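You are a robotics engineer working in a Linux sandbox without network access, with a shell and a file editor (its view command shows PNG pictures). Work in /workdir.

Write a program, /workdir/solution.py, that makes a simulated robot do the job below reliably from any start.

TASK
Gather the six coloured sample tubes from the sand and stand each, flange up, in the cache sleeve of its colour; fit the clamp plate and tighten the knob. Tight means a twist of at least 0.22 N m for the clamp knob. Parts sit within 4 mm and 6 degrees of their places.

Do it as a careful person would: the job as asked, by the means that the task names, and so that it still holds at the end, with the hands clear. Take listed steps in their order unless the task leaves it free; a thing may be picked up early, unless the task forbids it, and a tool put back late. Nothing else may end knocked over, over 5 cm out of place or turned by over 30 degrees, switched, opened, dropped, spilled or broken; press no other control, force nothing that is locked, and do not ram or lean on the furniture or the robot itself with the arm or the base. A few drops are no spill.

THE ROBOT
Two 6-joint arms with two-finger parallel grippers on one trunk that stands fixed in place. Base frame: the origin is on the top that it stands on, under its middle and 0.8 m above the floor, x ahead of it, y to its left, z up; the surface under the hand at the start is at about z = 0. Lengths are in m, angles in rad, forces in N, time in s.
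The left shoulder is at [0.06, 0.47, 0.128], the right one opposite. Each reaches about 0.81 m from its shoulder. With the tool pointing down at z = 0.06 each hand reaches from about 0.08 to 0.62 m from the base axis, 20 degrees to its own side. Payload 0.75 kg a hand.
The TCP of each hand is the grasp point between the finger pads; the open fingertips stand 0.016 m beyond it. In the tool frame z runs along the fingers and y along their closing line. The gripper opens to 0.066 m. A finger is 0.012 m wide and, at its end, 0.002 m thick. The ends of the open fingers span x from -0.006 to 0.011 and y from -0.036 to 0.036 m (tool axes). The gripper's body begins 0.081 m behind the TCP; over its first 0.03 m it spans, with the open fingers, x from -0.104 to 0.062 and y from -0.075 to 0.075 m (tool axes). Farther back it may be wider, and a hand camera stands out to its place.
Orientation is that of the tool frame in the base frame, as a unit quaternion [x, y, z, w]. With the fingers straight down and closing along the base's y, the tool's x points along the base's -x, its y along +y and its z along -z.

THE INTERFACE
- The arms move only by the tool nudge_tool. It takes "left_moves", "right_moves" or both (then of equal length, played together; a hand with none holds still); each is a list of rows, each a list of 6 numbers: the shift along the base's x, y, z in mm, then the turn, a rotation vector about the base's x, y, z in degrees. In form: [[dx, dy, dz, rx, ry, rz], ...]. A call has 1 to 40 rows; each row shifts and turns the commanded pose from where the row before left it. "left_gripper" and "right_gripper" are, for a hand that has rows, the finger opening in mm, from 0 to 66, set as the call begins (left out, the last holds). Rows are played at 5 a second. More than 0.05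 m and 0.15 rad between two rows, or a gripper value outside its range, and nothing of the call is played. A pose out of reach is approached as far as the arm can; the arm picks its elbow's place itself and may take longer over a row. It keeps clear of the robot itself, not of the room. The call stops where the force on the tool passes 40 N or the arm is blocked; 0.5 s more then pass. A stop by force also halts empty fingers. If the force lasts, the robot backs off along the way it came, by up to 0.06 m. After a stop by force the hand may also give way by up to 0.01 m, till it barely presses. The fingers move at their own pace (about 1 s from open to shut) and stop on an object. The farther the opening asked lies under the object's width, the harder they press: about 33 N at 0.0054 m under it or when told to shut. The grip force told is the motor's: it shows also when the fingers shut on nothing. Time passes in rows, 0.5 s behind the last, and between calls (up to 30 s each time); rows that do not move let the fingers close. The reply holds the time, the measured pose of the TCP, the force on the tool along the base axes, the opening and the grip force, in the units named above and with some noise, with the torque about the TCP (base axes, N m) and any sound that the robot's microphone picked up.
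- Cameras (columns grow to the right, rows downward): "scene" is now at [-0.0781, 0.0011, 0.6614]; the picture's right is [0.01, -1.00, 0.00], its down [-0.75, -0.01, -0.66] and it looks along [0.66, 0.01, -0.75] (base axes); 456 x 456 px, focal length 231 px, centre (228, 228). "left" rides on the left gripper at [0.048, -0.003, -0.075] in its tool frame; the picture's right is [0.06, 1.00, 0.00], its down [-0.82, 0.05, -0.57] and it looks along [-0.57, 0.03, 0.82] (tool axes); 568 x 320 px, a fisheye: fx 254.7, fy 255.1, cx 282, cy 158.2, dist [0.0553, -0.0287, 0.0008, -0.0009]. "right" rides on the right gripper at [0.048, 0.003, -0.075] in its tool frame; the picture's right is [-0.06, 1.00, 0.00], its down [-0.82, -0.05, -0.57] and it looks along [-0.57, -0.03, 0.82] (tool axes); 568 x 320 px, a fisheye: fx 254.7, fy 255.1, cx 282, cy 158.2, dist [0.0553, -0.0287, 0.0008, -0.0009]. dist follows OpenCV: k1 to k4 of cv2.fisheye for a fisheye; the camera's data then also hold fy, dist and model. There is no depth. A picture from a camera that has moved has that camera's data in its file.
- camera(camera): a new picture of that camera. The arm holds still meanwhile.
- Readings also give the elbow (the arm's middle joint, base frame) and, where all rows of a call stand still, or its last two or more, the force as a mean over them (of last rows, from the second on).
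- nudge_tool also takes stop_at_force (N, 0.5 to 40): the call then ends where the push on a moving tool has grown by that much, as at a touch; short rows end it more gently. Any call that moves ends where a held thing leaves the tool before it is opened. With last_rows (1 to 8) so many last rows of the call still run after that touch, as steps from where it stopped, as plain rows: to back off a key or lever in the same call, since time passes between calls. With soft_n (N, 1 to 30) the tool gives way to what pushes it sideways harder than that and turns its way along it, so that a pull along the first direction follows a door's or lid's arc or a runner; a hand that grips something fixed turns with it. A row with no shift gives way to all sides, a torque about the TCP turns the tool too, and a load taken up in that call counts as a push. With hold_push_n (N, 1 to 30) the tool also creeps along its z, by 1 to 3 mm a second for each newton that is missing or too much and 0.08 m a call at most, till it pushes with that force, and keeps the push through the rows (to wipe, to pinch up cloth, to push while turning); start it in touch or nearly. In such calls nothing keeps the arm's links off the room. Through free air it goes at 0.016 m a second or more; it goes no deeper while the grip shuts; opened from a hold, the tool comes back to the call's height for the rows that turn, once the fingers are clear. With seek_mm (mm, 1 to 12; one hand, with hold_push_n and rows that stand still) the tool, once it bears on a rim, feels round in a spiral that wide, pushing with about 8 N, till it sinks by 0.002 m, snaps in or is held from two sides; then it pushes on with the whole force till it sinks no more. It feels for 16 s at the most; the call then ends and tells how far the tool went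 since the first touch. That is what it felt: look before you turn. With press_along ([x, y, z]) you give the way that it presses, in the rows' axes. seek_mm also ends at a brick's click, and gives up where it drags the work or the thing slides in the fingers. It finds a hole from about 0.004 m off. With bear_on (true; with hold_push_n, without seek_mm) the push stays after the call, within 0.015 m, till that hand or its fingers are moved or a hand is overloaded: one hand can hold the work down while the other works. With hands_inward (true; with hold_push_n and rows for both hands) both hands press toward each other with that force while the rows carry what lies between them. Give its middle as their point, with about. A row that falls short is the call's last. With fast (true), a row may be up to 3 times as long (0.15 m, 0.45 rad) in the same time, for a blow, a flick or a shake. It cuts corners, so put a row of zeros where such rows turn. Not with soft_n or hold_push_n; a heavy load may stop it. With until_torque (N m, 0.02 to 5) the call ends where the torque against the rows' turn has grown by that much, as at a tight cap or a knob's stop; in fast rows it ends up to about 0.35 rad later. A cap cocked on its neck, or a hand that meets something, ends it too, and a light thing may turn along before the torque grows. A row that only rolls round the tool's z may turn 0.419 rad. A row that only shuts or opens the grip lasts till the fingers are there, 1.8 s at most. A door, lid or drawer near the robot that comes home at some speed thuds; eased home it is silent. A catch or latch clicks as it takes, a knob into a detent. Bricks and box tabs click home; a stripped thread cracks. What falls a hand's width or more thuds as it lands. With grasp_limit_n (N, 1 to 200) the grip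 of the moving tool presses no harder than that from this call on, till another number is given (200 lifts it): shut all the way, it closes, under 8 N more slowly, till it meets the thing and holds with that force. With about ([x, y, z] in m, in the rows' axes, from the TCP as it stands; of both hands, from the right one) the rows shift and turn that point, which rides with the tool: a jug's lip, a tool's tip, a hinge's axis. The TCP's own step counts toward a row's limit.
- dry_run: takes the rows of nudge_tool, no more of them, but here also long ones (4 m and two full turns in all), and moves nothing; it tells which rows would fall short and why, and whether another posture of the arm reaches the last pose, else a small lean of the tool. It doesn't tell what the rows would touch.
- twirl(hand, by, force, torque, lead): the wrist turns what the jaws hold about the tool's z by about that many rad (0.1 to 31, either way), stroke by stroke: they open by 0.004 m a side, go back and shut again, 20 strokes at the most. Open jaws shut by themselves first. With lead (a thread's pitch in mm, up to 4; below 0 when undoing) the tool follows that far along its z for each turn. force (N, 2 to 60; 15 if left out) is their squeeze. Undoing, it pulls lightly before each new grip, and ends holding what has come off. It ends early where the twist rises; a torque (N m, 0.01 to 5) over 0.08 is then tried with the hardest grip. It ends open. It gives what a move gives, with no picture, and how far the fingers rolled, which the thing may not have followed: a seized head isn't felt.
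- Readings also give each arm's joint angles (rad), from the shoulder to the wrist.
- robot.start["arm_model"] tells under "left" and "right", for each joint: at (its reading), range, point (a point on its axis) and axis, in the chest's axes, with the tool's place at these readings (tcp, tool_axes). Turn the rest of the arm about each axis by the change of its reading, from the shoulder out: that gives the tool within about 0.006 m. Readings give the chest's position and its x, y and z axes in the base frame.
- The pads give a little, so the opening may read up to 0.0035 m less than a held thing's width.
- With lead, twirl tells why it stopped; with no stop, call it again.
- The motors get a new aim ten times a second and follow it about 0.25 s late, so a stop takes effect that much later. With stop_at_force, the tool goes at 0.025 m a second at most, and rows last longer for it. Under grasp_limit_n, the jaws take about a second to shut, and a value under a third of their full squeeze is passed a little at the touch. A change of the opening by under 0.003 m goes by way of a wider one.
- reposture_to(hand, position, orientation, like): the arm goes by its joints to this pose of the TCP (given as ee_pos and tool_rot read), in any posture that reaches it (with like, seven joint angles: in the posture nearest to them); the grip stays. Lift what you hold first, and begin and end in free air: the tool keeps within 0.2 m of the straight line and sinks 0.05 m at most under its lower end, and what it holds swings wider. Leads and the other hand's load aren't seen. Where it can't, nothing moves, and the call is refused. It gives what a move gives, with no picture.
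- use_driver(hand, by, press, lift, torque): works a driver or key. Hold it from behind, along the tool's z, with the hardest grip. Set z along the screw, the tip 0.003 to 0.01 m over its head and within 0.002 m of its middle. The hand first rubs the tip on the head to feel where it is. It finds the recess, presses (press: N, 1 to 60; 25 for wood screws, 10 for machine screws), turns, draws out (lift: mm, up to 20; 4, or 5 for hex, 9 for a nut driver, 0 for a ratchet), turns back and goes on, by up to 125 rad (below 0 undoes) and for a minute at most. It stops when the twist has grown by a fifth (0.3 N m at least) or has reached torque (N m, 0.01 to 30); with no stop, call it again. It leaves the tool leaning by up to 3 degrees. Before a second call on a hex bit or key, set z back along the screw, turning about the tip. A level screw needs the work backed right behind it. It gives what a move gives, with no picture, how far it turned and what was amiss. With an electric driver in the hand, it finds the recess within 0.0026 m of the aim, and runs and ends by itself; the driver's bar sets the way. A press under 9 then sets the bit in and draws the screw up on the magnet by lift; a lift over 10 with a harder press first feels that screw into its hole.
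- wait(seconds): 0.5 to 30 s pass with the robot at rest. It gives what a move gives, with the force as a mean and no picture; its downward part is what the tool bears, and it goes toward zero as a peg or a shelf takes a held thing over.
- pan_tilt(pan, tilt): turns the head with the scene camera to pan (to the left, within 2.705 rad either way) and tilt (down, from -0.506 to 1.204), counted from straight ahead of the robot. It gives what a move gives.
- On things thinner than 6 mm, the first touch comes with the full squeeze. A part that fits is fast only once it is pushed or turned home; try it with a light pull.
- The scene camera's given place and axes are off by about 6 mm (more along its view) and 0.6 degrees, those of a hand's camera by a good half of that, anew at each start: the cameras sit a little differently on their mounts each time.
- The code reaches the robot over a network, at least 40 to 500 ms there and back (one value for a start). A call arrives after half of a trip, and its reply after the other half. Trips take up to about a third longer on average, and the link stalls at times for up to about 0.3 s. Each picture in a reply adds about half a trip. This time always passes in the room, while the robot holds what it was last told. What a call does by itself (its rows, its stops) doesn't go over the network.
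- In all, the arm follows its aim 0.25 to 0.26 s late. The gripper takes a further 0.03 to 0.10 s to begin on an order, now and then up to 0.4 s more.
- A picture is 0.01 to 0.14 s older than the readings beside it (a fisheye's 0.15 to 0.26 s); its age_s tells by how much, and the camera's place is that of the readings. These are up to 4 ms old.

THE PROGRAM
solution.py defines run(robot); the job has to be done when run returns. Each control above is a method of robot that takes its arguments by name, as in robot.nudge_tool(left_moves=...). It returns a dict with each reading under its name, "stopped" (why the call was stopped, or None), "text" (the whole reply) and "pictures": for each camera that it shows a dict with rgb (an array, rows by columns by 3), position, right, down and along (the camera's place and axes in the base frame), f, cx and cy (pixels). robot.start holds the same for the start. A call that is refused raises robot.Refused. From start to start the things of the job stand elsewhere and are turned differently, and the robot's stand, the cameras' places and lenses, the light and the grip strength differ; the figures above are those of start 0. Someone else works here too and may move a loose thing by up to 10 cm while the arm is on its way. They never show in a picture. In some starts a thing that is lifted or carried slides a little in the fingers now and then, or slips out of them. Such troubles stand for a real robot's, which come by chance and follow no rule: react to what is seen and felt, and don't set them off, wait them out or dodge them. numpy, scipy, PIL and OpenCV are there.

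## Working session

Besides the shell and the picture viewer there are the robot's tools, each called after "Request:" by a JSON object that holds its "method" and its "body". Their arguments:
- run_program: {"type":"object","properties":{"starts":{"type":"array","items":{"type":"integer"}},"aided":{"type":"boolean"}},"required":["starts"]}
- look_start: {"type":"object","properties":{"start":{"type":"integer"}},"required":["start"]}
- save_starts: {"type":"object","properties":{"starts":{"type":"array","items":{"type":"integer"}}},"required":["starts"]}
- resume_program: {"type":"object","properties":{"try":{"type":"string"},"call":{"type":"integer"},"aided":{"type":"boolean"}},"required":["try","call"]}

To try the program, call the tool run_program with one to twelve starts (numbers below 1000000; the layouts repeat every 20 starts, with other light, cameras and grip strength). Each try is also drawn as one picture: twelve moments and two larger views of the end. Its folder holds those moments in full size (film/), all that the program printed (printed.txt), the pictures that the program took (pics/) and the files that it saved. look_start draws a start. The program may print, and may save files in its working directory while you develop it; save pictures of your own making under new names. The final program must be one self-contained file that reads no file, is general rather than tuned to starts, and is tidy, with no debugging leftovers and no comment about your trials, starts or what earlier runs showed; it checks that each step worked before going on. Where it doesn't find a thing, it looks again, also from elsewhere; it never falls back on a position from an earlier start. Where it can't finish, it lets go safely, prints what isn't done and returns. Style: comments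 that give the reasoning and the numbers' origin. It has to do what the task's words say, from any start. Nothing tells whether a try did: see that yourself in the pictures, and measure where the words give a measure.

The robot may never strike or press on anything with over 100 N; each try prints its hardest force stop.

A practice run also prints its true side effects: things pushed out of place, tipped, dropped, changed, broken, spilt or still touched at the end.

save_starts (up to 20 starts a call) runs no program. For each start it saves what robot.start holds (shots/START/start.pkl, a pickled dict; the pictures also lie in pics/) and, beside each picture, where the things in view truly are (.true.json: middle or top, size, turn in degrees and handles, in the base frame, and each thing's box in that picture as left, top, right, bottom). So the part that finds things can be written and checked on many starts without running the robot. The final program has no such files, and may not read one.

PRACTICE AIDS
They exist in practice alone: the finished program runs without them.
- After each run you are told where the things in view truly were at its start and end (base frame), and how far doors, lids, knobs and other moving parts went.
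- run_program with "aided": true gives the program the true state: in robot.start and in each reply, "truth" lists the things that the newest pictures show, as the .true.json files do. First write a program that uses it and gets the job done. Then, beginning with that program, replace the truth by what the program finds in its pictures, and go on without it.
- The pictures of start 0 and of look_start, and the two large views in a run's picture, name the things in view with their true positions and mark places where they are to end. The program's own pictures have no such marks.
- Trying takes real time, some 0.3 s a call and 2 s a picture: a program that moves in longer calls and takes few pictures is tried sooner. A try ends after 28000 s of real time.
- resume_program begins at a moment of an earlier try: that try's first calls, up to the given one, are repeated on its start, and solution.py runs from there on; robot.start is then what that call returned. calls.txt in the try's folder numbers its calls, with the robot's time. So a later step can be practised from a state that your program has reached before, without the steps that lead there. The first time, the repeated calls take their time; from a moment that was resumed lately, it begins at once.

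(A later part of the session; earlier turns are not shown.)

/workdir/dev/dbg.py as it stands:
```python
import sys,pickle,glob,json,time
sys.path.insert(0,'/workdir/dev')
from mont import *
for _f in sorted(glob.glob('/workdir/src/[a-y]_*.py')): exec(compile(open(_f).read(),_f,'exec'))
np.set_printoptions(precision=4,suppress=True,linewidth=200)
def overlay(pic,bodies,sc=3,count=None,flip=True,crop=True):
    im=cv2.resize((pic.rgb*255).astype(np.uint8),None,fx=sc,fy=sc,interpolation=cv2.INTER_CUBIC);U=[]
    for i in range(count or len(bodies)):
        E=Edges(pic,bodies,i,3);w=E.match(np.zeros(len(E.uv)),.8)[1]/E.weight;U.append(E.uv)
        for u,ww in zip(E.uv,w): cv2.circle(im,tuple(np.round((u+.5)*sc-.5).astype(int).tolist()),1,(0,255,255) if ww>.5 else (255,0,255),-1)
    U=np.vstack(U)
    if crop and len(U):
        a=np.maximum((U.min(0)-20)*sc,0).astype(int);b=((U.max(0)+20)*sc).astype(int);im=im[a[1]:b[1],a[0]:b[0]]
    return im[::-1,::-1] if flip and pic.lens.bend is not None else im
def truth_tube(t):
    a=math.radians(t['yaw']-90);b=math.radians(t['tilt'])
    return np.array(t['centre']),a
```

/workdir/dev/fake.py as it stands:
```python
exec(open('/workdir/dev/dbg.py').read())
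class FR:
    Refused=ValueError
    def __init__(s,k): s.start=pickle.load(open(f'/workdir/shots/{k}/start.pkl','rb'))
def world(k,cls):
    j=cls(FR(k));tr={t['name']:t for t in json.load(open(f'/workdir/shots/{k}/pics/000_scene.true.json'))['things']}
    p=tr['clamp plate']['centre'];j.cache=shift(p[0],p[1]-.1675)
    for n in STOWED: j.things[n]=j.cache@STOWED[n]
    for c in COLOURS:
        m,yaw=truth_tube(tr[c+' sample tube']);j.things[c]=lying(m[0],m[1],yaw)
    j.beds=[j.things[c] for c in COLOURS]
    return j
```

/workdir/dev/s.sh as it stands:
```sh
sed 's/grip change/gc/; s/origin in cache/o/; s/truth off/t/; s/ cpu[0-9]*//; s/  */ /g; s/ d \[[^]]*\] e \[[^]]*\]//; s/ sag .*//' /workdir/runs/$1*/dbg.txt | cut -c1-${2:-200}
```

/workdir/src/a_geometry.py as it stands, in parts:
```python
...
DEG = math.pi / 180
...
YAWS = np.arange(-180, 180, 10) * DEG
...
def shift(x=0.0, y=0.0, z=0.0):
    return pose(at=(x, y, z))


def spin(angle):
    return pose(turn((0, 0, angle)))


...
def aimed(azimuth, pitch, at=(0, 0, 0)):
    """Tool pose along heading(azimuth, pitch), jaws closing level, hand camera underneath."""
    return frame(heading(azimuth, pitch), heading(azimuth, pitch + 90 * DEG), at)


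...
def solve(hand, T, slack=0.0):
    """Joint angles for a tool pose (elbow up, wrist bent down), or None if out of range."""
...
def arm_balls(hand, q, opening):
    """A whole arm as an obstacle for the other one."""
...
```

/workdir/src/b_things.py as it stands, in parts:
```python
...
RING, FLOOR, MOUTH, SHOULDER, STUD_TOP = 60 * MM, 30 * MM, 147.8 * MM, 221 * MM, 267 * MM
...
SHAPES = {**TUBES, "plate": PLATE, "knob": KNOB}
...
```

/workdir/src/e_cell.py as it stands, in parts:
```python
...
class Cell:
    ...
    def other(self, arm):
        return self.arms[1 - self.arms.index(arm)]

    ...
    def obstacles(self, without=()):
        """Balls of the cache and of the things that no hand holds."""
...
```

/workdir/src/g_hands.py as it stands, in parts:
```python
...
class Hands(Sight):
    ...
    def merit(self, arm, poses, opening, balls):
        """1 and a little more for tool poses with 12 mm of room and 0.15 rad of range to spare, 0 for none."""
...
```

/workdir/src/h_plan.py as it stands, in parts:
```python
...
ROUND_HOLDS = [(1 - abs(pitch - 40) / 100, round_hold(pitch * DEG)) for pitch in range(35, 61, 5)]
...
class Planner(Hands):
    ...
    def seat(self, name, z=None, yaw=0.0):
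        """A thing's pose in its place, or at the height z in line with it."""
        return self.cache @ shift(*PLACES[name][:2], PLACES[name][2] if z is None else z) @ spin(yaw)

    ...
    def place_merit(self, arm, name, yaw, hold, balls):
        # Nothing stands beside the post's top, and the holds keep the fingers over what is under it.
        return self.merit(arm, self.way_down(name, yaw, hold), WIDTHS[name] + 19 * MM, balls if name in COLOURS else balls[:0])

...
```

```bash
cd /workdir/dev && for f in x3 x4 x5 x6 x7; do echo "#### $f"; cat $f.py | cut -c1-220; done; grep -l until_torque ../runs/0*/calls.txt
```

```text
#### x3
def run(robot):
    j = resumed(robot, Tubes, '008', 50, 6)
    for a in j.arms: a.__dict__.pop('play', None)
    a = j.arms[1]; c = 'red'
    def tr():
        t = TRUTH[c + ' sample tube']; return t['centre'], t['tilt'], t['yaw']
    def hold_of(s, clear, tilt, side):
        H = frame(heading(0, tilt * DEG), side * heading(0, (tilt + 90) * DEG), s * MM * UP) @ shift(-2.5 * MM, 0, 0)
        low = apply(lying(0, 0, 0) @ H, [(-.006, 0, .016), (.011, 0, .016)])[:, 2].min()
        return H @ shift(z=(low - clear * MM) / math.cos(tilt * DEG))
    try:
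        j.travel(a, solve('right', j.things[c] @ hold_of(160, 10, 0, -1) @ shift(z=-.08)), OPEN)
        j.confirm(j.picture(a), c, [j.things[c]]); off = apply(j.things[c], .0975 * UP) - tr()[0]
        for tilt, side in ((0, -1), (15, -1), (30, -1), (40, -1)):
            for s, clear in ((160, 10), (153, 10), (147, 10), (141, 10), (160, 7), (147, 7), (147, 13)):
                m, _, yaw = tr(); tube = lying(m[0] + off[0], m[1] + off[1], (yaw - 90 + .5) * DEG)
                T = tube @ hold_of(s, clear, tilt, side)
                a.glide(T, .4, opening=.042); a.settle(T, 1.2 * MM, tries=3); a.jaws(0); w0 = a.width
                g = mm(apply(inverse(tube) @ a.tool, (.0025, 0, .016)))
                T0 = a.tool; a.glide(shift(z=.03) @ T0, .5); t1 = tr()[1] - 0
                a.nudge([[0, 0, 25, 0, 0, 0], [0, 0, -25, 0, 0, 0]] * 2); t2 = tr()[1]
                print(tilt, side, s, clear, 'tip at', g, 'w', mm(w0), mm(a.width), 'tilt', t1, t2)
                if a.width > .015: a.glide(shift(z=.001) @ T0, .3, free=False)
                a.jaws(.042)
    finally: save_log()
#### x4
def tr(name):
    t = TRUTH['clamp ' + name]; c = TRUTH.get('sample cache')
    return f"{name} {mm(t['centre'])} tilt {t['tilt']} yaw {t['yaw']}"
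def run(robot):
    j = resumed(robot, Job, '013_start3', 236, 3)
    try:
        a = j.fetch('plate')
        yaw = max(YAWS, key=lambda y: j.post_merit(a, 'plate', y, inverse(a.grip)))
        j.thread_on(a, yaw); P(tr('plate'), mm(j.height(a)))
        if j.height(a) > STUD_TOP - .005: return
        a.glide(j.on_post(SEATS['plate'] - .001, yaw) @ inverse(a.grip), .2, free=False); P(tr('plate'), mm(j.height(a)))
        j.release(a, j.on_post(SEATS['plate'])); j.done.add('plate'); j.picture(a); P(tr('plate'), TRUTH['clamp plate']); checkpoint(j, 'plate')
        a = j.fetch('knob'); checkpoint(j)
        yaws = [y for y in np.arange(-180, 180, 2) * DEG if j.post_merit(a, 'knob', y, inverse(a.grip)) > .6]
        j.thread_on(a, yaws[-1]); j.picture(a); P(tr('knob'), mm(j.height(a)), TRUTH['clamp knob'])
        hold = inverse(a.grip); z0 = j.height(a)
        for k in range(14):
            z = j.height(a) if k == 0 else z
            for y in yaws[-2::-16]:
                a.glide(j.on_post(z - .008 if k == 0 else z - .002, y) @ hold, .4, free=False); P('K', tr('knob'), mm(j.height(a)), a.reading('torque'))
            z = j.height(a)
            if k == 0:
                a.glide(j.on_post(z + .008, y) @ hold, .2, free=False); P('K pull', tr('knob'), mm(j.height(a))); j.picture(a)
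                if j.height(a) > z + .004: return
                a.glide(j.on_post(z, y) @ hold, .2, free=False)
            a.jaws(.056); P('K open', tr('knob'))
            a.follow([solve(a.hand, j.on_post(z, y) @ hold) for y in yaws[::5] + yaws[-1:]], 1)
            j.picture(a); a.jaws(0); P('K shut', tr('knob'))
    finally: save_log()
#### x5
def tr(name='knob'):
    t = TRUTH['clamp ' + name]
    return f"{mm(t['centre'])} tilt {t['tilt']} yaw {t['yaw']}"
def run(robot):
    j = resumed(robot, Job, '016_start3', 267, 3)
    try:
        a = j.arms[0]; p = j.picture(a)
        f = fit_thing(p, KNOB, a.tool @ a.grip, [.005, .005, .003, .02, .02, 1e-5], j.bodies('knob'))
        a.grip = in_jaws(inverse(a.tool) @ f.bodies[0][1])
        hold = inverse(a.grip); yaw = -2 * DEG
        def tool(z, x=0, y=0, yaw=yaw): return shift(x, y) @ j.on_post(STUD_TOP + z, yaw) @ hold
        def say(*t): P('K', *t, tr(), 'est', mm((inverse(j.cache) @ a.tool @ a.grip)[:3, 3]), a.reading('ft_force'), a.reading('torque'))
        for n, (x, y) in enumerate([(.0045, 0), (-.002, .002), (.001, -.004), (.001, .003), (-.003, -.002), (.004, .003)]):
            a.glide(tool(.005, x, y), .3, free=False); a.sync(); a.settle(tool(.005, x, y), .001, apply(a.grip, [(0, 0, 0), (0.015, 0, 0), (0, 0.015, 0)]), 2)
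            a.glide(tool(-.007, x, y), .15, free=False); say('down', n)
            for k in range(5):
                if j.height(a) < STUD_TOP - .003: break
                a.follow([solve(a.hand, tool(-.007, x + .0015 * t * math.cos(t * 2 * math.pi), y + .0015 * t * math.sin(t * 2 * math.pi)), .1) for t in np.linspace(k, k + 1, 17)[1:]], .03, free=False); say(' spiral')
            a.glide(shift(z=.018) @ a.tool, .3, free=False)
        a.glide(tool(.005, .001), .3); a.settle(tool(.005, .001), .001, apply(a.grip, [(0, 0, 0), (0.015, 0, 0), (0, 0.015, 0)]), 4)
        a.glide(tool(-.008, .001), .15, free=False); say('down')
        for k in range(5):
            if j.height(a) < STUD_TOP - .003: break
            a.follow([solve(a.hand, tool(-.007, .0015 * t * math.cos(t * 2 * math.pi), .0015 * t * math.sin(t * 2 * math.pi)), .1) for t in np.linspace(k, k + 1, 17)[1:]], .03, free=False); say(' spiral')
        if j.height(a) > STUD_TOP - .003: return
        a.glide(tool(-.020), .15, free=False); say('press')
        def arc(z, y0, y1): return [solve(a.hand, tool(z, yaw=y * DEG), .1) for y in np.linspace(y0, y1, 12)]
        for k in range(40):
            z = j.height(a) - STUD_TOP
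            if TRUTH['clamp knob']['centre'][2] < .2575: break
            a.follow(arc(z - (.005 if k == 0 else .001), -2, -96), .7, free=False); say('stroke', k)
            a.jaws(.056); a.follow(arc(z, -96, -2), 1); j.picture(a); say(' back'); a.jaws(0); say(' shut')
        checkpoint(j, 'near')
    finally: save_log()
#### x6
def run(robot):
    j = resumed(robot, Job, '013_start3', 236, 3)
    try:
        j.fit('plate'); checkpoint(j, 'plate'); j.fit('knob'); checkpoint(j, 'knob'); j.tighten(); checkpoint(j, 'near')
    finally: save_log()
#### x7
def run(robot):
    j = resumed(robot, Job, '020_start3', 448, 3)
    try:
        arm, hold, yaws = j.sweeps(); z = .245
        def az(T): return math.degrees(math.atan2(T[1, 2], T[0, 2]))
        for k in range(3):
            arm.settle(j.on_post(z, yaws[0]) @ hold, .0015, tries=3)
            arm.jaws(0)
            h = inverse(j.on_post(z, yaws[0])) @ arm.tool
            arm.follow([solve(arm.hand, j.on_post(z - .012, yaws[0]) @ h, .15)], .25, free=False)
            for y in yaws[1::1]:
                arm.follow([solve(arm.hand, j.on_post(z - .012, y) @ h, .15)], .25, free=False)
                M = arm.reading('torque')
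                j.link.call('wait', seconds=.5)
                P('K', k, round(y / DEG), 'hand', round(az(arm.tool), 1), 'z', mm(arm.tool[2, 3]), 'lag', round(az(arm.tool) - az(arm.aim), 2) if arm.aim is not None else None, 'Mz', M[2], 'M', arm.reading('torque'), 'F'
                if abs((TRUTH['clamp plate']['yaw'] + 179 + 180) % 360 - 180) > 20: return
            arm.follow([solve(arm.hand, j.on_post(z, y) @ h, .15)], .25, free=False)
            arm.jaws(.058)
            arm.follow([solve(arm.hand, j.on_post(z, y) @ hold, .15) for y in yaws[::-1]])
            j.sight_post(arm); checkpoint(j)
    finally: save_log()
```

```bash
cd /workdir/dev && for r in 29 26; do echo == $r; bash s.sh 024_start$r 160 | awk -F'[][ ]' -v a=$([ $r = 29 ] && echo 477 || echo 555) '$2>=a && $2<=a+31' | sed 's/follow//; s/ [0-9]*s\]/]/; s/ to \[[^]]*\]//'; done; grep -h "jaws.* 0.0 ->" ../runs/024_start*/dbg.txt | wc -l; for r in ../runs/024*; do echo $r $(grep "jaws.* 0.0 ->" $r/dbg.txt | tail -1 | cut -d']' -f2); done
```

```text
== 29
[477] jaws right 0 -> 38.7 29.9
[478]  right mm [ 0.7 -0.6 0.2] w 38.8 F [8. 5.2 9.6] M [-0.39 0.35 0.01]
[479]  right mm [ 0.7 -0.6 0.4] w 38.8 F [1.9 2.5 4.1] M [0.18 0.04 0.02]
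[480]  right mm [-0.1 -0.3 0.1] w 38.8 F [ 0.8 -0.8 3.2] M [ 0.03 -0.15 -0.06]
[481]  right mm [ 0.1 -0. 0.7] w 38.8 F [ 1.9 -1. 3.8] M [ 0. -0.03 0.22]
[482]  right mm [ 0.9 -0.4 -0.3] w 38.8 F [-2.4 -4.9 3.1] M [ 0.04 -0.06 0.16]
[483]  right mm [ 0.2 0.3 -0.7] w 38.8 F [ 0.8 -1.4 5.1] M [-0.27 0.01 0.22]
[484]  right mm [ 0.9 -0.1 -0.7] w 38.7 F [-1.4 -4.2 2.6] M [-0.21 -0.05 0.28]
[485]  right mm [ 1.5 0.3 -0.7] w 38.7 F [-0.2 -3.6 3.1] M [-0.31 0.05 0.24]
[486]  right mm [1.5 1. 0.5] w 38.7 F [ 0.8 -1.9 4.2] M [-0.01 0. 0.42]
[487]  right mm [ 1.8 1.3 -0.3] w 38.4 F [ 1.5 -1.8 5.3] M [-0.34 0.05 0.28]
[488]  right mm [ 0.8 1.5 -0.6] w 38.1 F [ 2.1 -1.1 4.6] M [-0.32 0.08 0.2 ]
[489]  right mm [ 1.1 1.8 -0. ] w 38.0 F [ 0.1 -0.6 3.8] M [-0.38 0. 0.14]
[490]  right mm [ 2.2 1.3 -0.8] w 38.0 F [ 0.2 -2.1 -0.4] M [-0.13 -0.36 0.1 ]
[491]  right mm [ 2.8 0.9 -0.1] w 38.0 F [-1.7 -2.4 0.3] M [-0.15 -0.46 0.01]
[492]  right mm [ 3. 0.5 -0.1] w 37.9 F [ 0. -3.5 0.7] M [ 0.01 -0.2 0.41]
[493]  right mm [ 3.3 1.1 -0.2] w 38.0 F [ 0.7 -2.2 1.1] M [-0.38 -0.09 0.23]
[494]  right mm [4.1 0.9 0.3] w 37.9 F [ 1.3 -0.6 0.3] M [-0.3 -0.44 0.09]
[495]  right mm [ 4.9 1.7 -0.3] w 38.5 F [4.8 2.9 0.4] M [-0.26 -0.37 0.1 ]
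[496]  right mm [4.3 2. 0.6] w 38.1 F [4.7 1.7 1. ] M [-0.09 -0.28 0.29]
[497]  right mm [5.6 1.6 0.5] w 37.2 F [ 4. -0.2 0.7] M [-0.26 -0.36 0.09]
[498]  right mm [4.8 2. 1.8] w 37.1 F [4.1 0.7 0.7] M [-0.29 -0.29 0.16]
[499]  right mm [4.2 2.2 1.8] w 37.0 F [6.1 2. 2.5] M [-0.25 -0.12 0.25]
[500]  right mm [5.8 0.6 1.6] w 35.7 F [ 4.3 -1.2 2.1] M [-0.16 -0.29 0.24]
[501]  right mm [ 6.3 -0.2 1.6] w 35.5 F [5.4 2.4 4.6] M [-0.24 -0.29 0.23]
[502]  right mm [ 6. -1.3 0.9] w 35.4 F [7.2 7.3 7. ] M [-0.56 0.21 0.3 ]
[503]  right mm [ 5.8 -2.8 1.8] w 34.7 F [ 2.2 -5.9 2. ] M [-0.13 0.02 0.43]
[504]  right mm [ 4.7 -2.7 1.6] w 35.0 F [ 1.9 -3.8 0. ] M [ 0.21 -0.11 0.07]
[505] jaws right 58.0 -> 58.2 0.1
[506]  right mm [-1.2 -1.2 1.1] w 58.2 F [-2. -0.5 -0.9] M [-0.12 0.04 -0.05]
[506] stroke right 115 -10 True median 0.09 [2, -6, 22, 16, 22, 28, 24, 42, 28, 20, 14, 10, 1, 41, 23, 9, 10, 29, 9, 16, 25, 24, 23, 30, 43] knob [410. -3
[506] checkpoint 506 stroke
[507] sight_post True [([0.74, 0.81, 0.0], [139.0, 83.0, 0.0])] cache [414.8 -36.8] knob [ -0. -0. 245.] knob [410. -35. 257.] tilt 0 yaw -130.0 plate [41
[508]  right mm [-0.4 0.5 -0.2] w 58.2 F [-4.2 -1.9 -2.4] M [-0.05 -0.09 -0.13]
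== 26
[555]  left mm [-0.1 -1.1 -1. ] w 37.9 F [ 1. -0.1 0.5] M [-0.35 0. -0.13]
[556]  left mm [-0.1 -1.4 -1. ] w 37.9 F [ 2.5 -1.7 2.1] M [-0.28 0.03 -0.05]
[557]  left mm [-0.3 -1.1 -1.4] w 37.9 F [-1.5 -0.2 0.4] M [-0.3 -0.15 0.14]
[558]  left mm [ 0.2 -1.1 -1.4] w 37.9 F [ 1.4 -1.6 1.4] M [-0.28 -0.06 -0.03]
[559]  left mm [ 0.1 -1.2 -1.3] w 37.9 F [-2.6 1.6 -0.1] M [-0.28 -0.1 -0.04]
[560]  left mm [-0.3 -1.5 -1.7] w 37.9 F [-2.4 0.9 -0.4] M [-0.3 -0.17 0.06]
[561]  left mm [-0.7 -1.7 -0.6] w 37.9 F [-2.5 1.8 0.1] M [-0.3 -0.1 0.03]
[562]  left mm [-0.4 -1.6 -1.3] w 37.9 F [-2.1 -0.6 1.5] M [-0.06 -0.01 0.11]
[563]  left mm [-0.9 -2.1 -1.6] w 37.9 F [ 2.1 -1.1 4.3] M [-0.19 0.09 -0.08]
[564]  left mm [-1. -2.1 -2. ] w 37.9 F [-6.9 3.6 0.5] M [-0.34 -0.14 0.2 ]
[565]  left mm [-0.8 -1.8 -1.4] w 37.9 F [-6.3 2.9 0. ] M [-0.31 -0.22 0.14]
[566] jaws left 58.0 -> 57.8 0.1
[567]  left mm [-0.9 -0.5 -0.7] w 57.8 F [-2.5 4.5 -2.5] M [-0.05 0.04 -0.04]
[567] stroke left 0 -95 True median 0.02 [10, -7, 6, 3, 5, 0, -5, -11, -3, -13, -5, 14, -3, -4, 6, 3, 11, -8, 20] knob [458. 15. 257.] tilt 0 yaw -140.0
[567] checkpoint 567 stroke
[568] sight_post True [([0.67, 0.8, 0.0], [102.0, 79.0, 0.0])] cache [456.1 16.2] knob [ 0. -0. 244.1] knob [458. 15. 257.] tilt 0 yaw -140.0 plate [459. 
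[569] jaws left 0 -> 38.5 19.8
[570]  left mm [-0.2 -0.1 -0.3] w 38.5 F [ 2.1 -6.8 9.1] M [0.46 0.23 0.07]
[571]  left mm [ 0.9 0.2 -0.7] w 38.0 F [ 0.2 -0.3 5.3] M [ 0.01 0. -0.03]
[572]  left mm [0.7 0.4 0.1] w 38.0 F [0.3 0. 4.5] M [0.02 0.04 0.04]
[573]  left mm [ 0.9 0.2 -0.3] w 37.7 F [ 0.9 -3.3 6.2] M [-0.04 0.12 0.2 ]
[574]  left mm [ 0.4 -0.3 0.5] w 37.7 F [-1.5 1.4 2.5] M [-0.31 -0.02 0.16]
[575]  left mm [ 1. -0.2 -1.1] w 37.7 F [ 1.2 -2. 5. ] M [0.01 0.16 0.16]
[576]  left mm [ 0.8 -0.4 -1.5] w 37.9 F [ 0.9 -2.5 5.3] M [-0.04 0.27 0. ]
[577]  left mm [ 1.3 0.2 -1.8] w 38.2 F [-2.3 1.5 0.5] M [-0.25 -0.11 0.39]
[578]  left mm [ 1.9 -1. -1.6] w 38.4 F [ 1.7 -3.2 2.8] M [-0.12 -0.11 0.55]
[579]  left mm [ 1.8 -1.4 -0.1] w 38.5 F [ 4. -6.1 3.8] M [-0.09 0.18 0.39]
[580]  left mm [ 0.6 -2.6 -0.8] w 38.3 F [ 6.3 -5.7 4.8] M [-0.07 0.13 -0.04]
[581]  left mm [-1.5 -4.1 -1.1] w 37.7 F [ 1.5 -3.8 1.7] M [-0.12 -0.08 0.29]
[582]  left mm [-2.8 -5.2 -0.6] w 37.3 F [ 0.9 -2.7 0.8] M [-0.08 -0.17 0.35]
[583]  left mm [-4.5 -6.1 -0.4] w 37.1 F [-1.4 -1.7 0.3] M [-0.23 -0.09 0.21]
[584]  left mm [-5.4 -6.2 0.4] w 36.6 F [-1.6 -1.6 -0.9] M [-0.14 -0.16 -0.17]
[585] jaws left 58.0 -> 58.2 0.1
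[586]  left mm [ 1.4 -0.2 -0.2] w 58.2 F [-1.7 3.4 -0.5] M [-0.04 0.06 0. ]
[586] stroke left 0 -95 True median 0.02 [-3, 4, 20, 16, 16, 0, 39, 55, 39, -4, 29, 35, 21] knob [459. 15. 257.] tilt 0 yaw -170.0
[586] checkpoint 586 stroke
0
../runs/024_start20
../runs/024_start21
../runs/024_start22
../runs/024_start23
../runs/024_start24
../runs/024_start25
../runs/024_start26
../runs/024_start27
../runs/024_start28
../runs/024_start29
../runs/024_start30
../runs/024_start33
```

```bash
cd /workdir/dev && cat > t8.py <<'E'
exec(open('fake.py').read())
BRACE=np.array([0,0.115,FLOOR])
for k in (0,1,2):
    j=world(k,Job)
    for n in SHAPES: j.things[n]=j.seat(n);j.done.add(n)
    balls=j.obstacles()
    for arm in j.arms:
        opts=[]
        for _,hold in ROUND_HOLDS:
            opts+=[(hold,list(y)) for fine,y in itertools.groupby(np.arange(180,-180,-5)*DEG,lambda yaw:j.place_merit(arm,'knob',yaw,hold,balls)>.7) if fine]
        hold,yaws=max(opts,key=lambda o:len(o[1]));o=j.other(arm)
        B=np.vstack([balls]+[arm_balls(arm.hand,solve(arm.hand,j.seat('knob',None,y)@hold),.058)+(0,0,0,.015) for y in yaws[::4]+yaws[-1:]])
        R=[]
        for az,pitch,roll in itertools.product(YAWS[::2],(60,70,80),(0,90,180,270)):
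            T=j.cache@aimed(az,pitch*DEG,BRACE)@spin(roll*DEG)@shift(z=-.016)
            R.append((round(j.merit(o,[shift(z=.02)@T,shift(z=.06)@T],0,B)*math.sin(pitch*DEG),2),round(az/DEG),pitch,roll))
        print(k,arm.hand,round(-math.asin(hold[2,2])/DEG),yaws[0]/DEG,yaws[-1]/DEG,sorted(R)[::-1][:4])
E
python t8.py; for r in 20 21 22 23 24 25 26 27 28 29 30 33; do echo $r $(grep "jaws .* 0 ->" ../runs/024_start$r/dbg.txt | tail -1 | cut -d']' -f2) $(grep "checkpoint.*step done 8" ../runs/024_start$r/dbg.txt | head -1 | cut -d']' -f2) $(grep -E "\] stroke.*True" -B3 ../runs/024_start$r/dbg.txt | grep -E "\] stroke" | head -1 | cut -c1-6)  $(grep -E "\] stroke.*False" ../runs/024_start$r/dbg.txt | tail -2 | cut -d' ' -f1); done
```

```text
0 left 35 0.0 -95.0 [(0.0, 160, 80, 270), (0.0, 160, 80, 180), (0.0, 160, 80, 90), (0.0, 160, 80, 0)]
0 right 35 90.0 14.999999999999998 [(np.float64(1.13), -80, 70, 180), (np.float64(1.13), -100, 70, 180), (np.float64(1.13), -120, 70, 180), (np.float64(1.05), -100, 60, 180)]
1 left 35 -10.0 -100.0 [(0.0, 160, 80, 270), (0.0, 160, 80, 180), (0.0, 160, 80, 90), (0.0, 160, 80, 0)]
1 right 35 115.0 -10.0 [(np.float64(1.13), -100, 70, 180), (np.float64(1.13), -120, 70, 180), (np.float64(1.1), -80, 70, 180), (np.float64(1.05), -100, 60, 180)]
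2 left 35 -20.0 -80.0 [(0.0, 160, 80, 270), (0.0, 160, 80, 180), (0.0, 160, 80, 90), (0.0, 160, 80, 0)]
2 right 35 100.0 -5.0 [(np.float64(1.13), -100, 70, 180), (np.float64(1.12), -80, 70, 180), (np.float64(1.1), -120, 70, 180), (np.float64(1.05), -100, 60, 180)]
20 jaws left 0 -> 37.8 32.7 checkpoint 282 step done 8 [496 1 [461 [470
21 jaws right 0 -> 37.8 31.3 checkpoint 332 step done 8 [531 1 [490 [500
22 jaws right 0 -> 37.9 20.2 checkpoint 272 step done 8 [476 1 [440 [449
23 jaws left 0 -> 38.8 33.1 checkpoint 270 step done 8 [471 1 [436 [445
24 jaws right 0 -> 38.2 27.1 checkpoint 274 step done 8 [468 1 [426 [436
25 jaws right 0 -> 38.9 24.5 checkpoint 287 step done 8 [507 1 [468 [479
26 jaws left 0 -> 38.5 19.8 checkpoint 279 step done 8 [483 1 [458 [517
27 jaws right 0 -> 38.9 28.1 checkpoint 271 step done 8 [451 1 [409 [419
28 jaws right 0 -> 38.4 23.8 checkpoint 323 step done 8 [531 1 [494 [504
29 jaws right 0 -> 38.7 29.8 checkpoint 274 step done 8 [475 1 [434 [444
30 jaws right 0 -> 38.8 31.0 checkpoint 297 step done 8 [509 1 [473 [482
33 jaws right 0 -> 38.3 32.7 checkpoint 266 step done 8 [468 1 [432 [441
```

```bash
cd /workdir && ls src dev && wc -l src/*.py && cat src/j_clamp.py
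```

```text
dev:
a1.py
c1.pkl
c2.pkl
cal.py
col.py
d1.pkl
dbg.py
debug.py
e1.py
e2.py
e3.py
ed.py
ev.sh
exp_base.py
fake.py
geo.py
kin.py
m.py
m2.py
mont.py
s.sh
s1.py
s2.py
t.py
t2.py
t3.py
t4.py
t5.py
t6.py
t7.py
t8.py
v1.py
v10.py
v11.py
v12.py
v13.py
v14.py
v15.py
v16.py
v17.py
v18.py
v19.py
v2.py
v20.py
v21.py
v22.py
v23.py
v24.py
v25.py
v26.py
v3.py
v4.py
v5.py
v6.py
v7.py
v8.py
v9.py
vis.py
x0.py
x1.py
x2.py
x3.py
x4.py
x5.py
x6.py
x7.py
x8.py

src:
a_geometry.py
b_things.py
c_vision.py
d_arm.py
e_cell.py
f_sight.py
g_hands.py
h_plan.py
i_tubes.py
j_clamp.py
k_job.py
   209 src/a_geometry.py
   165 src/b_things.py
   406 src/c_vision.py
   149 src/d_arm.py
   164 src/e_cell.py
   249 src/f_sight.py
   174 src/g_hands.py
   184 src/h_plan.py
    68 src/i_tubes.py
   139 src/j_clamp.py
   118 src/k_job.py
  2025 total


# ---------------------------------------------------------------- the plate and the knob

# The hand presses down while it turns the knob, or the light cache would slide round on the sand at 0.3 N m.
PRESS = 10 * MM
# The joints' friction puts 0.07 N m of noise on each reading of the twist, and each step onto the seat adds about
# 0.04 N m. So seven readings over STRAINED among the last twelve come only well past the 0.22 N m asked for, at
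# the 0.3 N m where weak jaws begin to slip. Strong jaws stop sooner, at two readings over AMPLE.
STRAINED, AMPLE = 0.17, 0.4


class Clamp(Tubes):
    def __init__(self, robot):
        super().__init__(robot)
        self.twist = None  # what the knob was tightened with, once it is tight

    def sight_post(self, arm):
        """With the plate on: measure the post and the knob, held over the stud or sitting on it, in one picture."""
        picture, held = self.picture(arm), arm.load == "knob"
        camera, plate = picture.camera, self.things["plate"]
        knob = arm.tool @ arm.grip if held else self.things["knob"]

        def place(x):
            post = shift(*x[:3])
            return camera @ pose(turn(x[3:6])), [(KNOB, (knob if held else post @ knob) @ small(x[6:])),
                                                 (PLATE, post @ plate), (CACHE, post @ self.cache)]

        aside = 4 * MM if held else 0.5 * MM
        fit = Fit(picture, place, np.r_[4 * MM, 4 * MM, 1 * MM, [0.3 * DEG] * 3, aside, aside, 4 * MM, 2 * DEG, 2 * DEG, 1e-5],
                  3, (14, 8, 4, 3))
        if min(fit.share[:2]) < FAIR:
            return False
        self.move_cache(shift(*fit.x[:2]) @ self.cache)
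        knob = shift(z=-fit.x[2]) @ fit.bodies[0][1]
        if held:
            arm.grip = in_jaws(inverse(arm.tool) @ knob)
        else:
            self.things["knob"] = self.seat("knob", (inverse(self.cache) @ knob)[2, 3])
        return True

    def fit(self, arm):
        """Lower the hole of the plate or knob in the jaws onto the stud, whose round tip finds it from 1 mm off.

        Sliding about on the tip would drag the light cache along, so after a miss the hand lifts and
        dips again, at spots that fill a growing circle evenly, as a sunflower's seeds do.
        """
        name, yaw = arm.load, self.best_yaw(arm)
        rest = PLACES[name][2] + THREAD * (name == "knob")

        def tool(z, aside=(0, 0, 0)):
            return shift(*aside) @ self.seat(name, z, yaw) @ inverse(arm.grip)

        self.travel(arm, solve(arm.hand, tool(HOVER[name]), 0.1))
        self.watch(arm, arm)
        for k in range(30):
            aside = 0.8 * MM * math.sqrt(max(k - 2, 0)) * heading(k * 137.5 * DEG)
            arm.glide(tool(STUD_TOP + 5 * MM, aside), 0.3)
            self.check_load(arm)
            if name == "knob":
                self.sight_post(arm)
            hole = apply(arm.grip, [(0, 0, 0), (0.01, 0, 0), (0, 0.01, 0)])
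            arm.settle(tool(STUD_TOP + 5 * MM, aside), 0.8 * MM, hole, 3)
            arm.glide(tool(STUD_TOP - 10 * MM, aside), 0.15, free=False)
            # The hand also sinks where the thing gives way in the jaws, so that is measured anew.
            self.watch(arm, arm)
            if self.in_line(arm)[1] < STUD_TOP - 4 * MM:
                arm.glide(tool(rest - 2 * MM), 0.2, free=False)
                self.watch(arm, arm)
                if self.in_line(arm)[1] < rest + 5 * MM:
                    return self.leave(arm, self.seat(name, rest), arm)
        raise Trouble(f"the {name} does not go onto the stud")

    def sweep(self):
        """Arm, hold and the azimuths, clockwise and 5 degrees apart, of the widest stroke round the knob."""
        options, balls = [], self.obstacles()
        for arm, (_, hold) in itertools.product(self.arms, ROUND_HOLDS):
            options += [(arm, hold, list(yaws)) for fine, yaws in itertools.groupby(
                np.arange(180, -180, -5) * DEG, lambda yaw: self.place_merit(arm, "knob", yaw, hold, balls) > 0.7) if fine]
        if not options:
            raise Trouble("no hand can turn the knob")
        return max(options, key=lambda o: len(o[2]))

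    def about_knob(self, yaw):
        return self.things["knob"] @ spin(yaw)

    def knob_gap(self, arm):
        """Look at the knob on the stud: how far it still is over the plate."""
        if not (self.sight_post(arm) or self.sight_post(arm)):
            self.lose("knob", self.things["knob"])
            raise Trouble("the knob is not seen on the stud")
        return (inverse(self.seat("knob")) @ self.things["knob"])[2, 3]

    def stroke(self, arm, hold, yaws, twists, close):
        """Turn the knob through yaws and come back open, adding readings to twists; returns the twist once it is tight.

        While it is not close to its seat and turns freely, seven steps are made at once.
        """
        arm.settle(self.about_knob(yaws[0]) @ hold, 2 * MM, tries=2)
        arm.jaws(0)
        if not self.holds(arm, "knob"):
            raise Trouble("the jaws missed the knob")
        out, back = ([solve(arm.hand, self.about_knob(yaw) @ h, 0.15) for yaw in yaws]
                     for h in (inverse(self.about_knob(yaws[0])) @ arm.tool, hold))
        k, twist, stopped = 0, None, arm.follow(out[:1], 0.25, free=False, press=PRESS)
        while k < len(yaws) - 1 and not (twist or stopped):
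            wary = close or max(twists[-2:]) - np.median(twists) > STRAINED
            steps = out[k + 1:][:1 if wary else 7]
            stopped = arm.follow(steps, 0.25 if wary else 0.7, free=False, press=PRESS)
            k += len(steps)
            twists.append(arm.reading("torque")[2])
            strain = np.sort(twists[-12:]) - np.median(twists)
            if strain[-7] > STRAINED or strain[-2] > AMPLE:
                twist = strain[-3:].mean()
        arm.follow([out[k]], 0.25, free=False)
        arm.jaws(WIDTHS["knob"] + 18 * MM)
        arm.sync()
        arm.follow(back[k::-1])
        return twist

    def tighten(self):
        """Screw the knob down stroke by stroke: 7 mm at 1.25 mm a turn take some 25 of them."""
        arm, hold, yaws = self.sweep()
        self.travel(arm, solve(arm.hand, shift(z=0.035) @ self.about_knob(yaws[0]) @ hold, 0.1), OPEN)
        twists, twist = [0.0] * 12, None
        try:
            arm.glide(self.about_knob(yaws[0]) @ hold, 0.3)
            for _ in range(50):
                over = self.knob_gap(arm)
                if twist:
                    break
                # The picture tells the height to 0.4 mm, and a stroke takes it down by as much.
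                twist = self.stroke(arm, hold, yaws, twists, over < 0.8 * MM)
        finally:
            arm.jaws(OPEN)
            arm.glide(shift(z=0.035) @ arm.tool, 0.3, free=False)
        if not twist or over > 1.5 * MM:
            raise Trouble("the knob does not get down onto the plate")
        self.twist = twist
```

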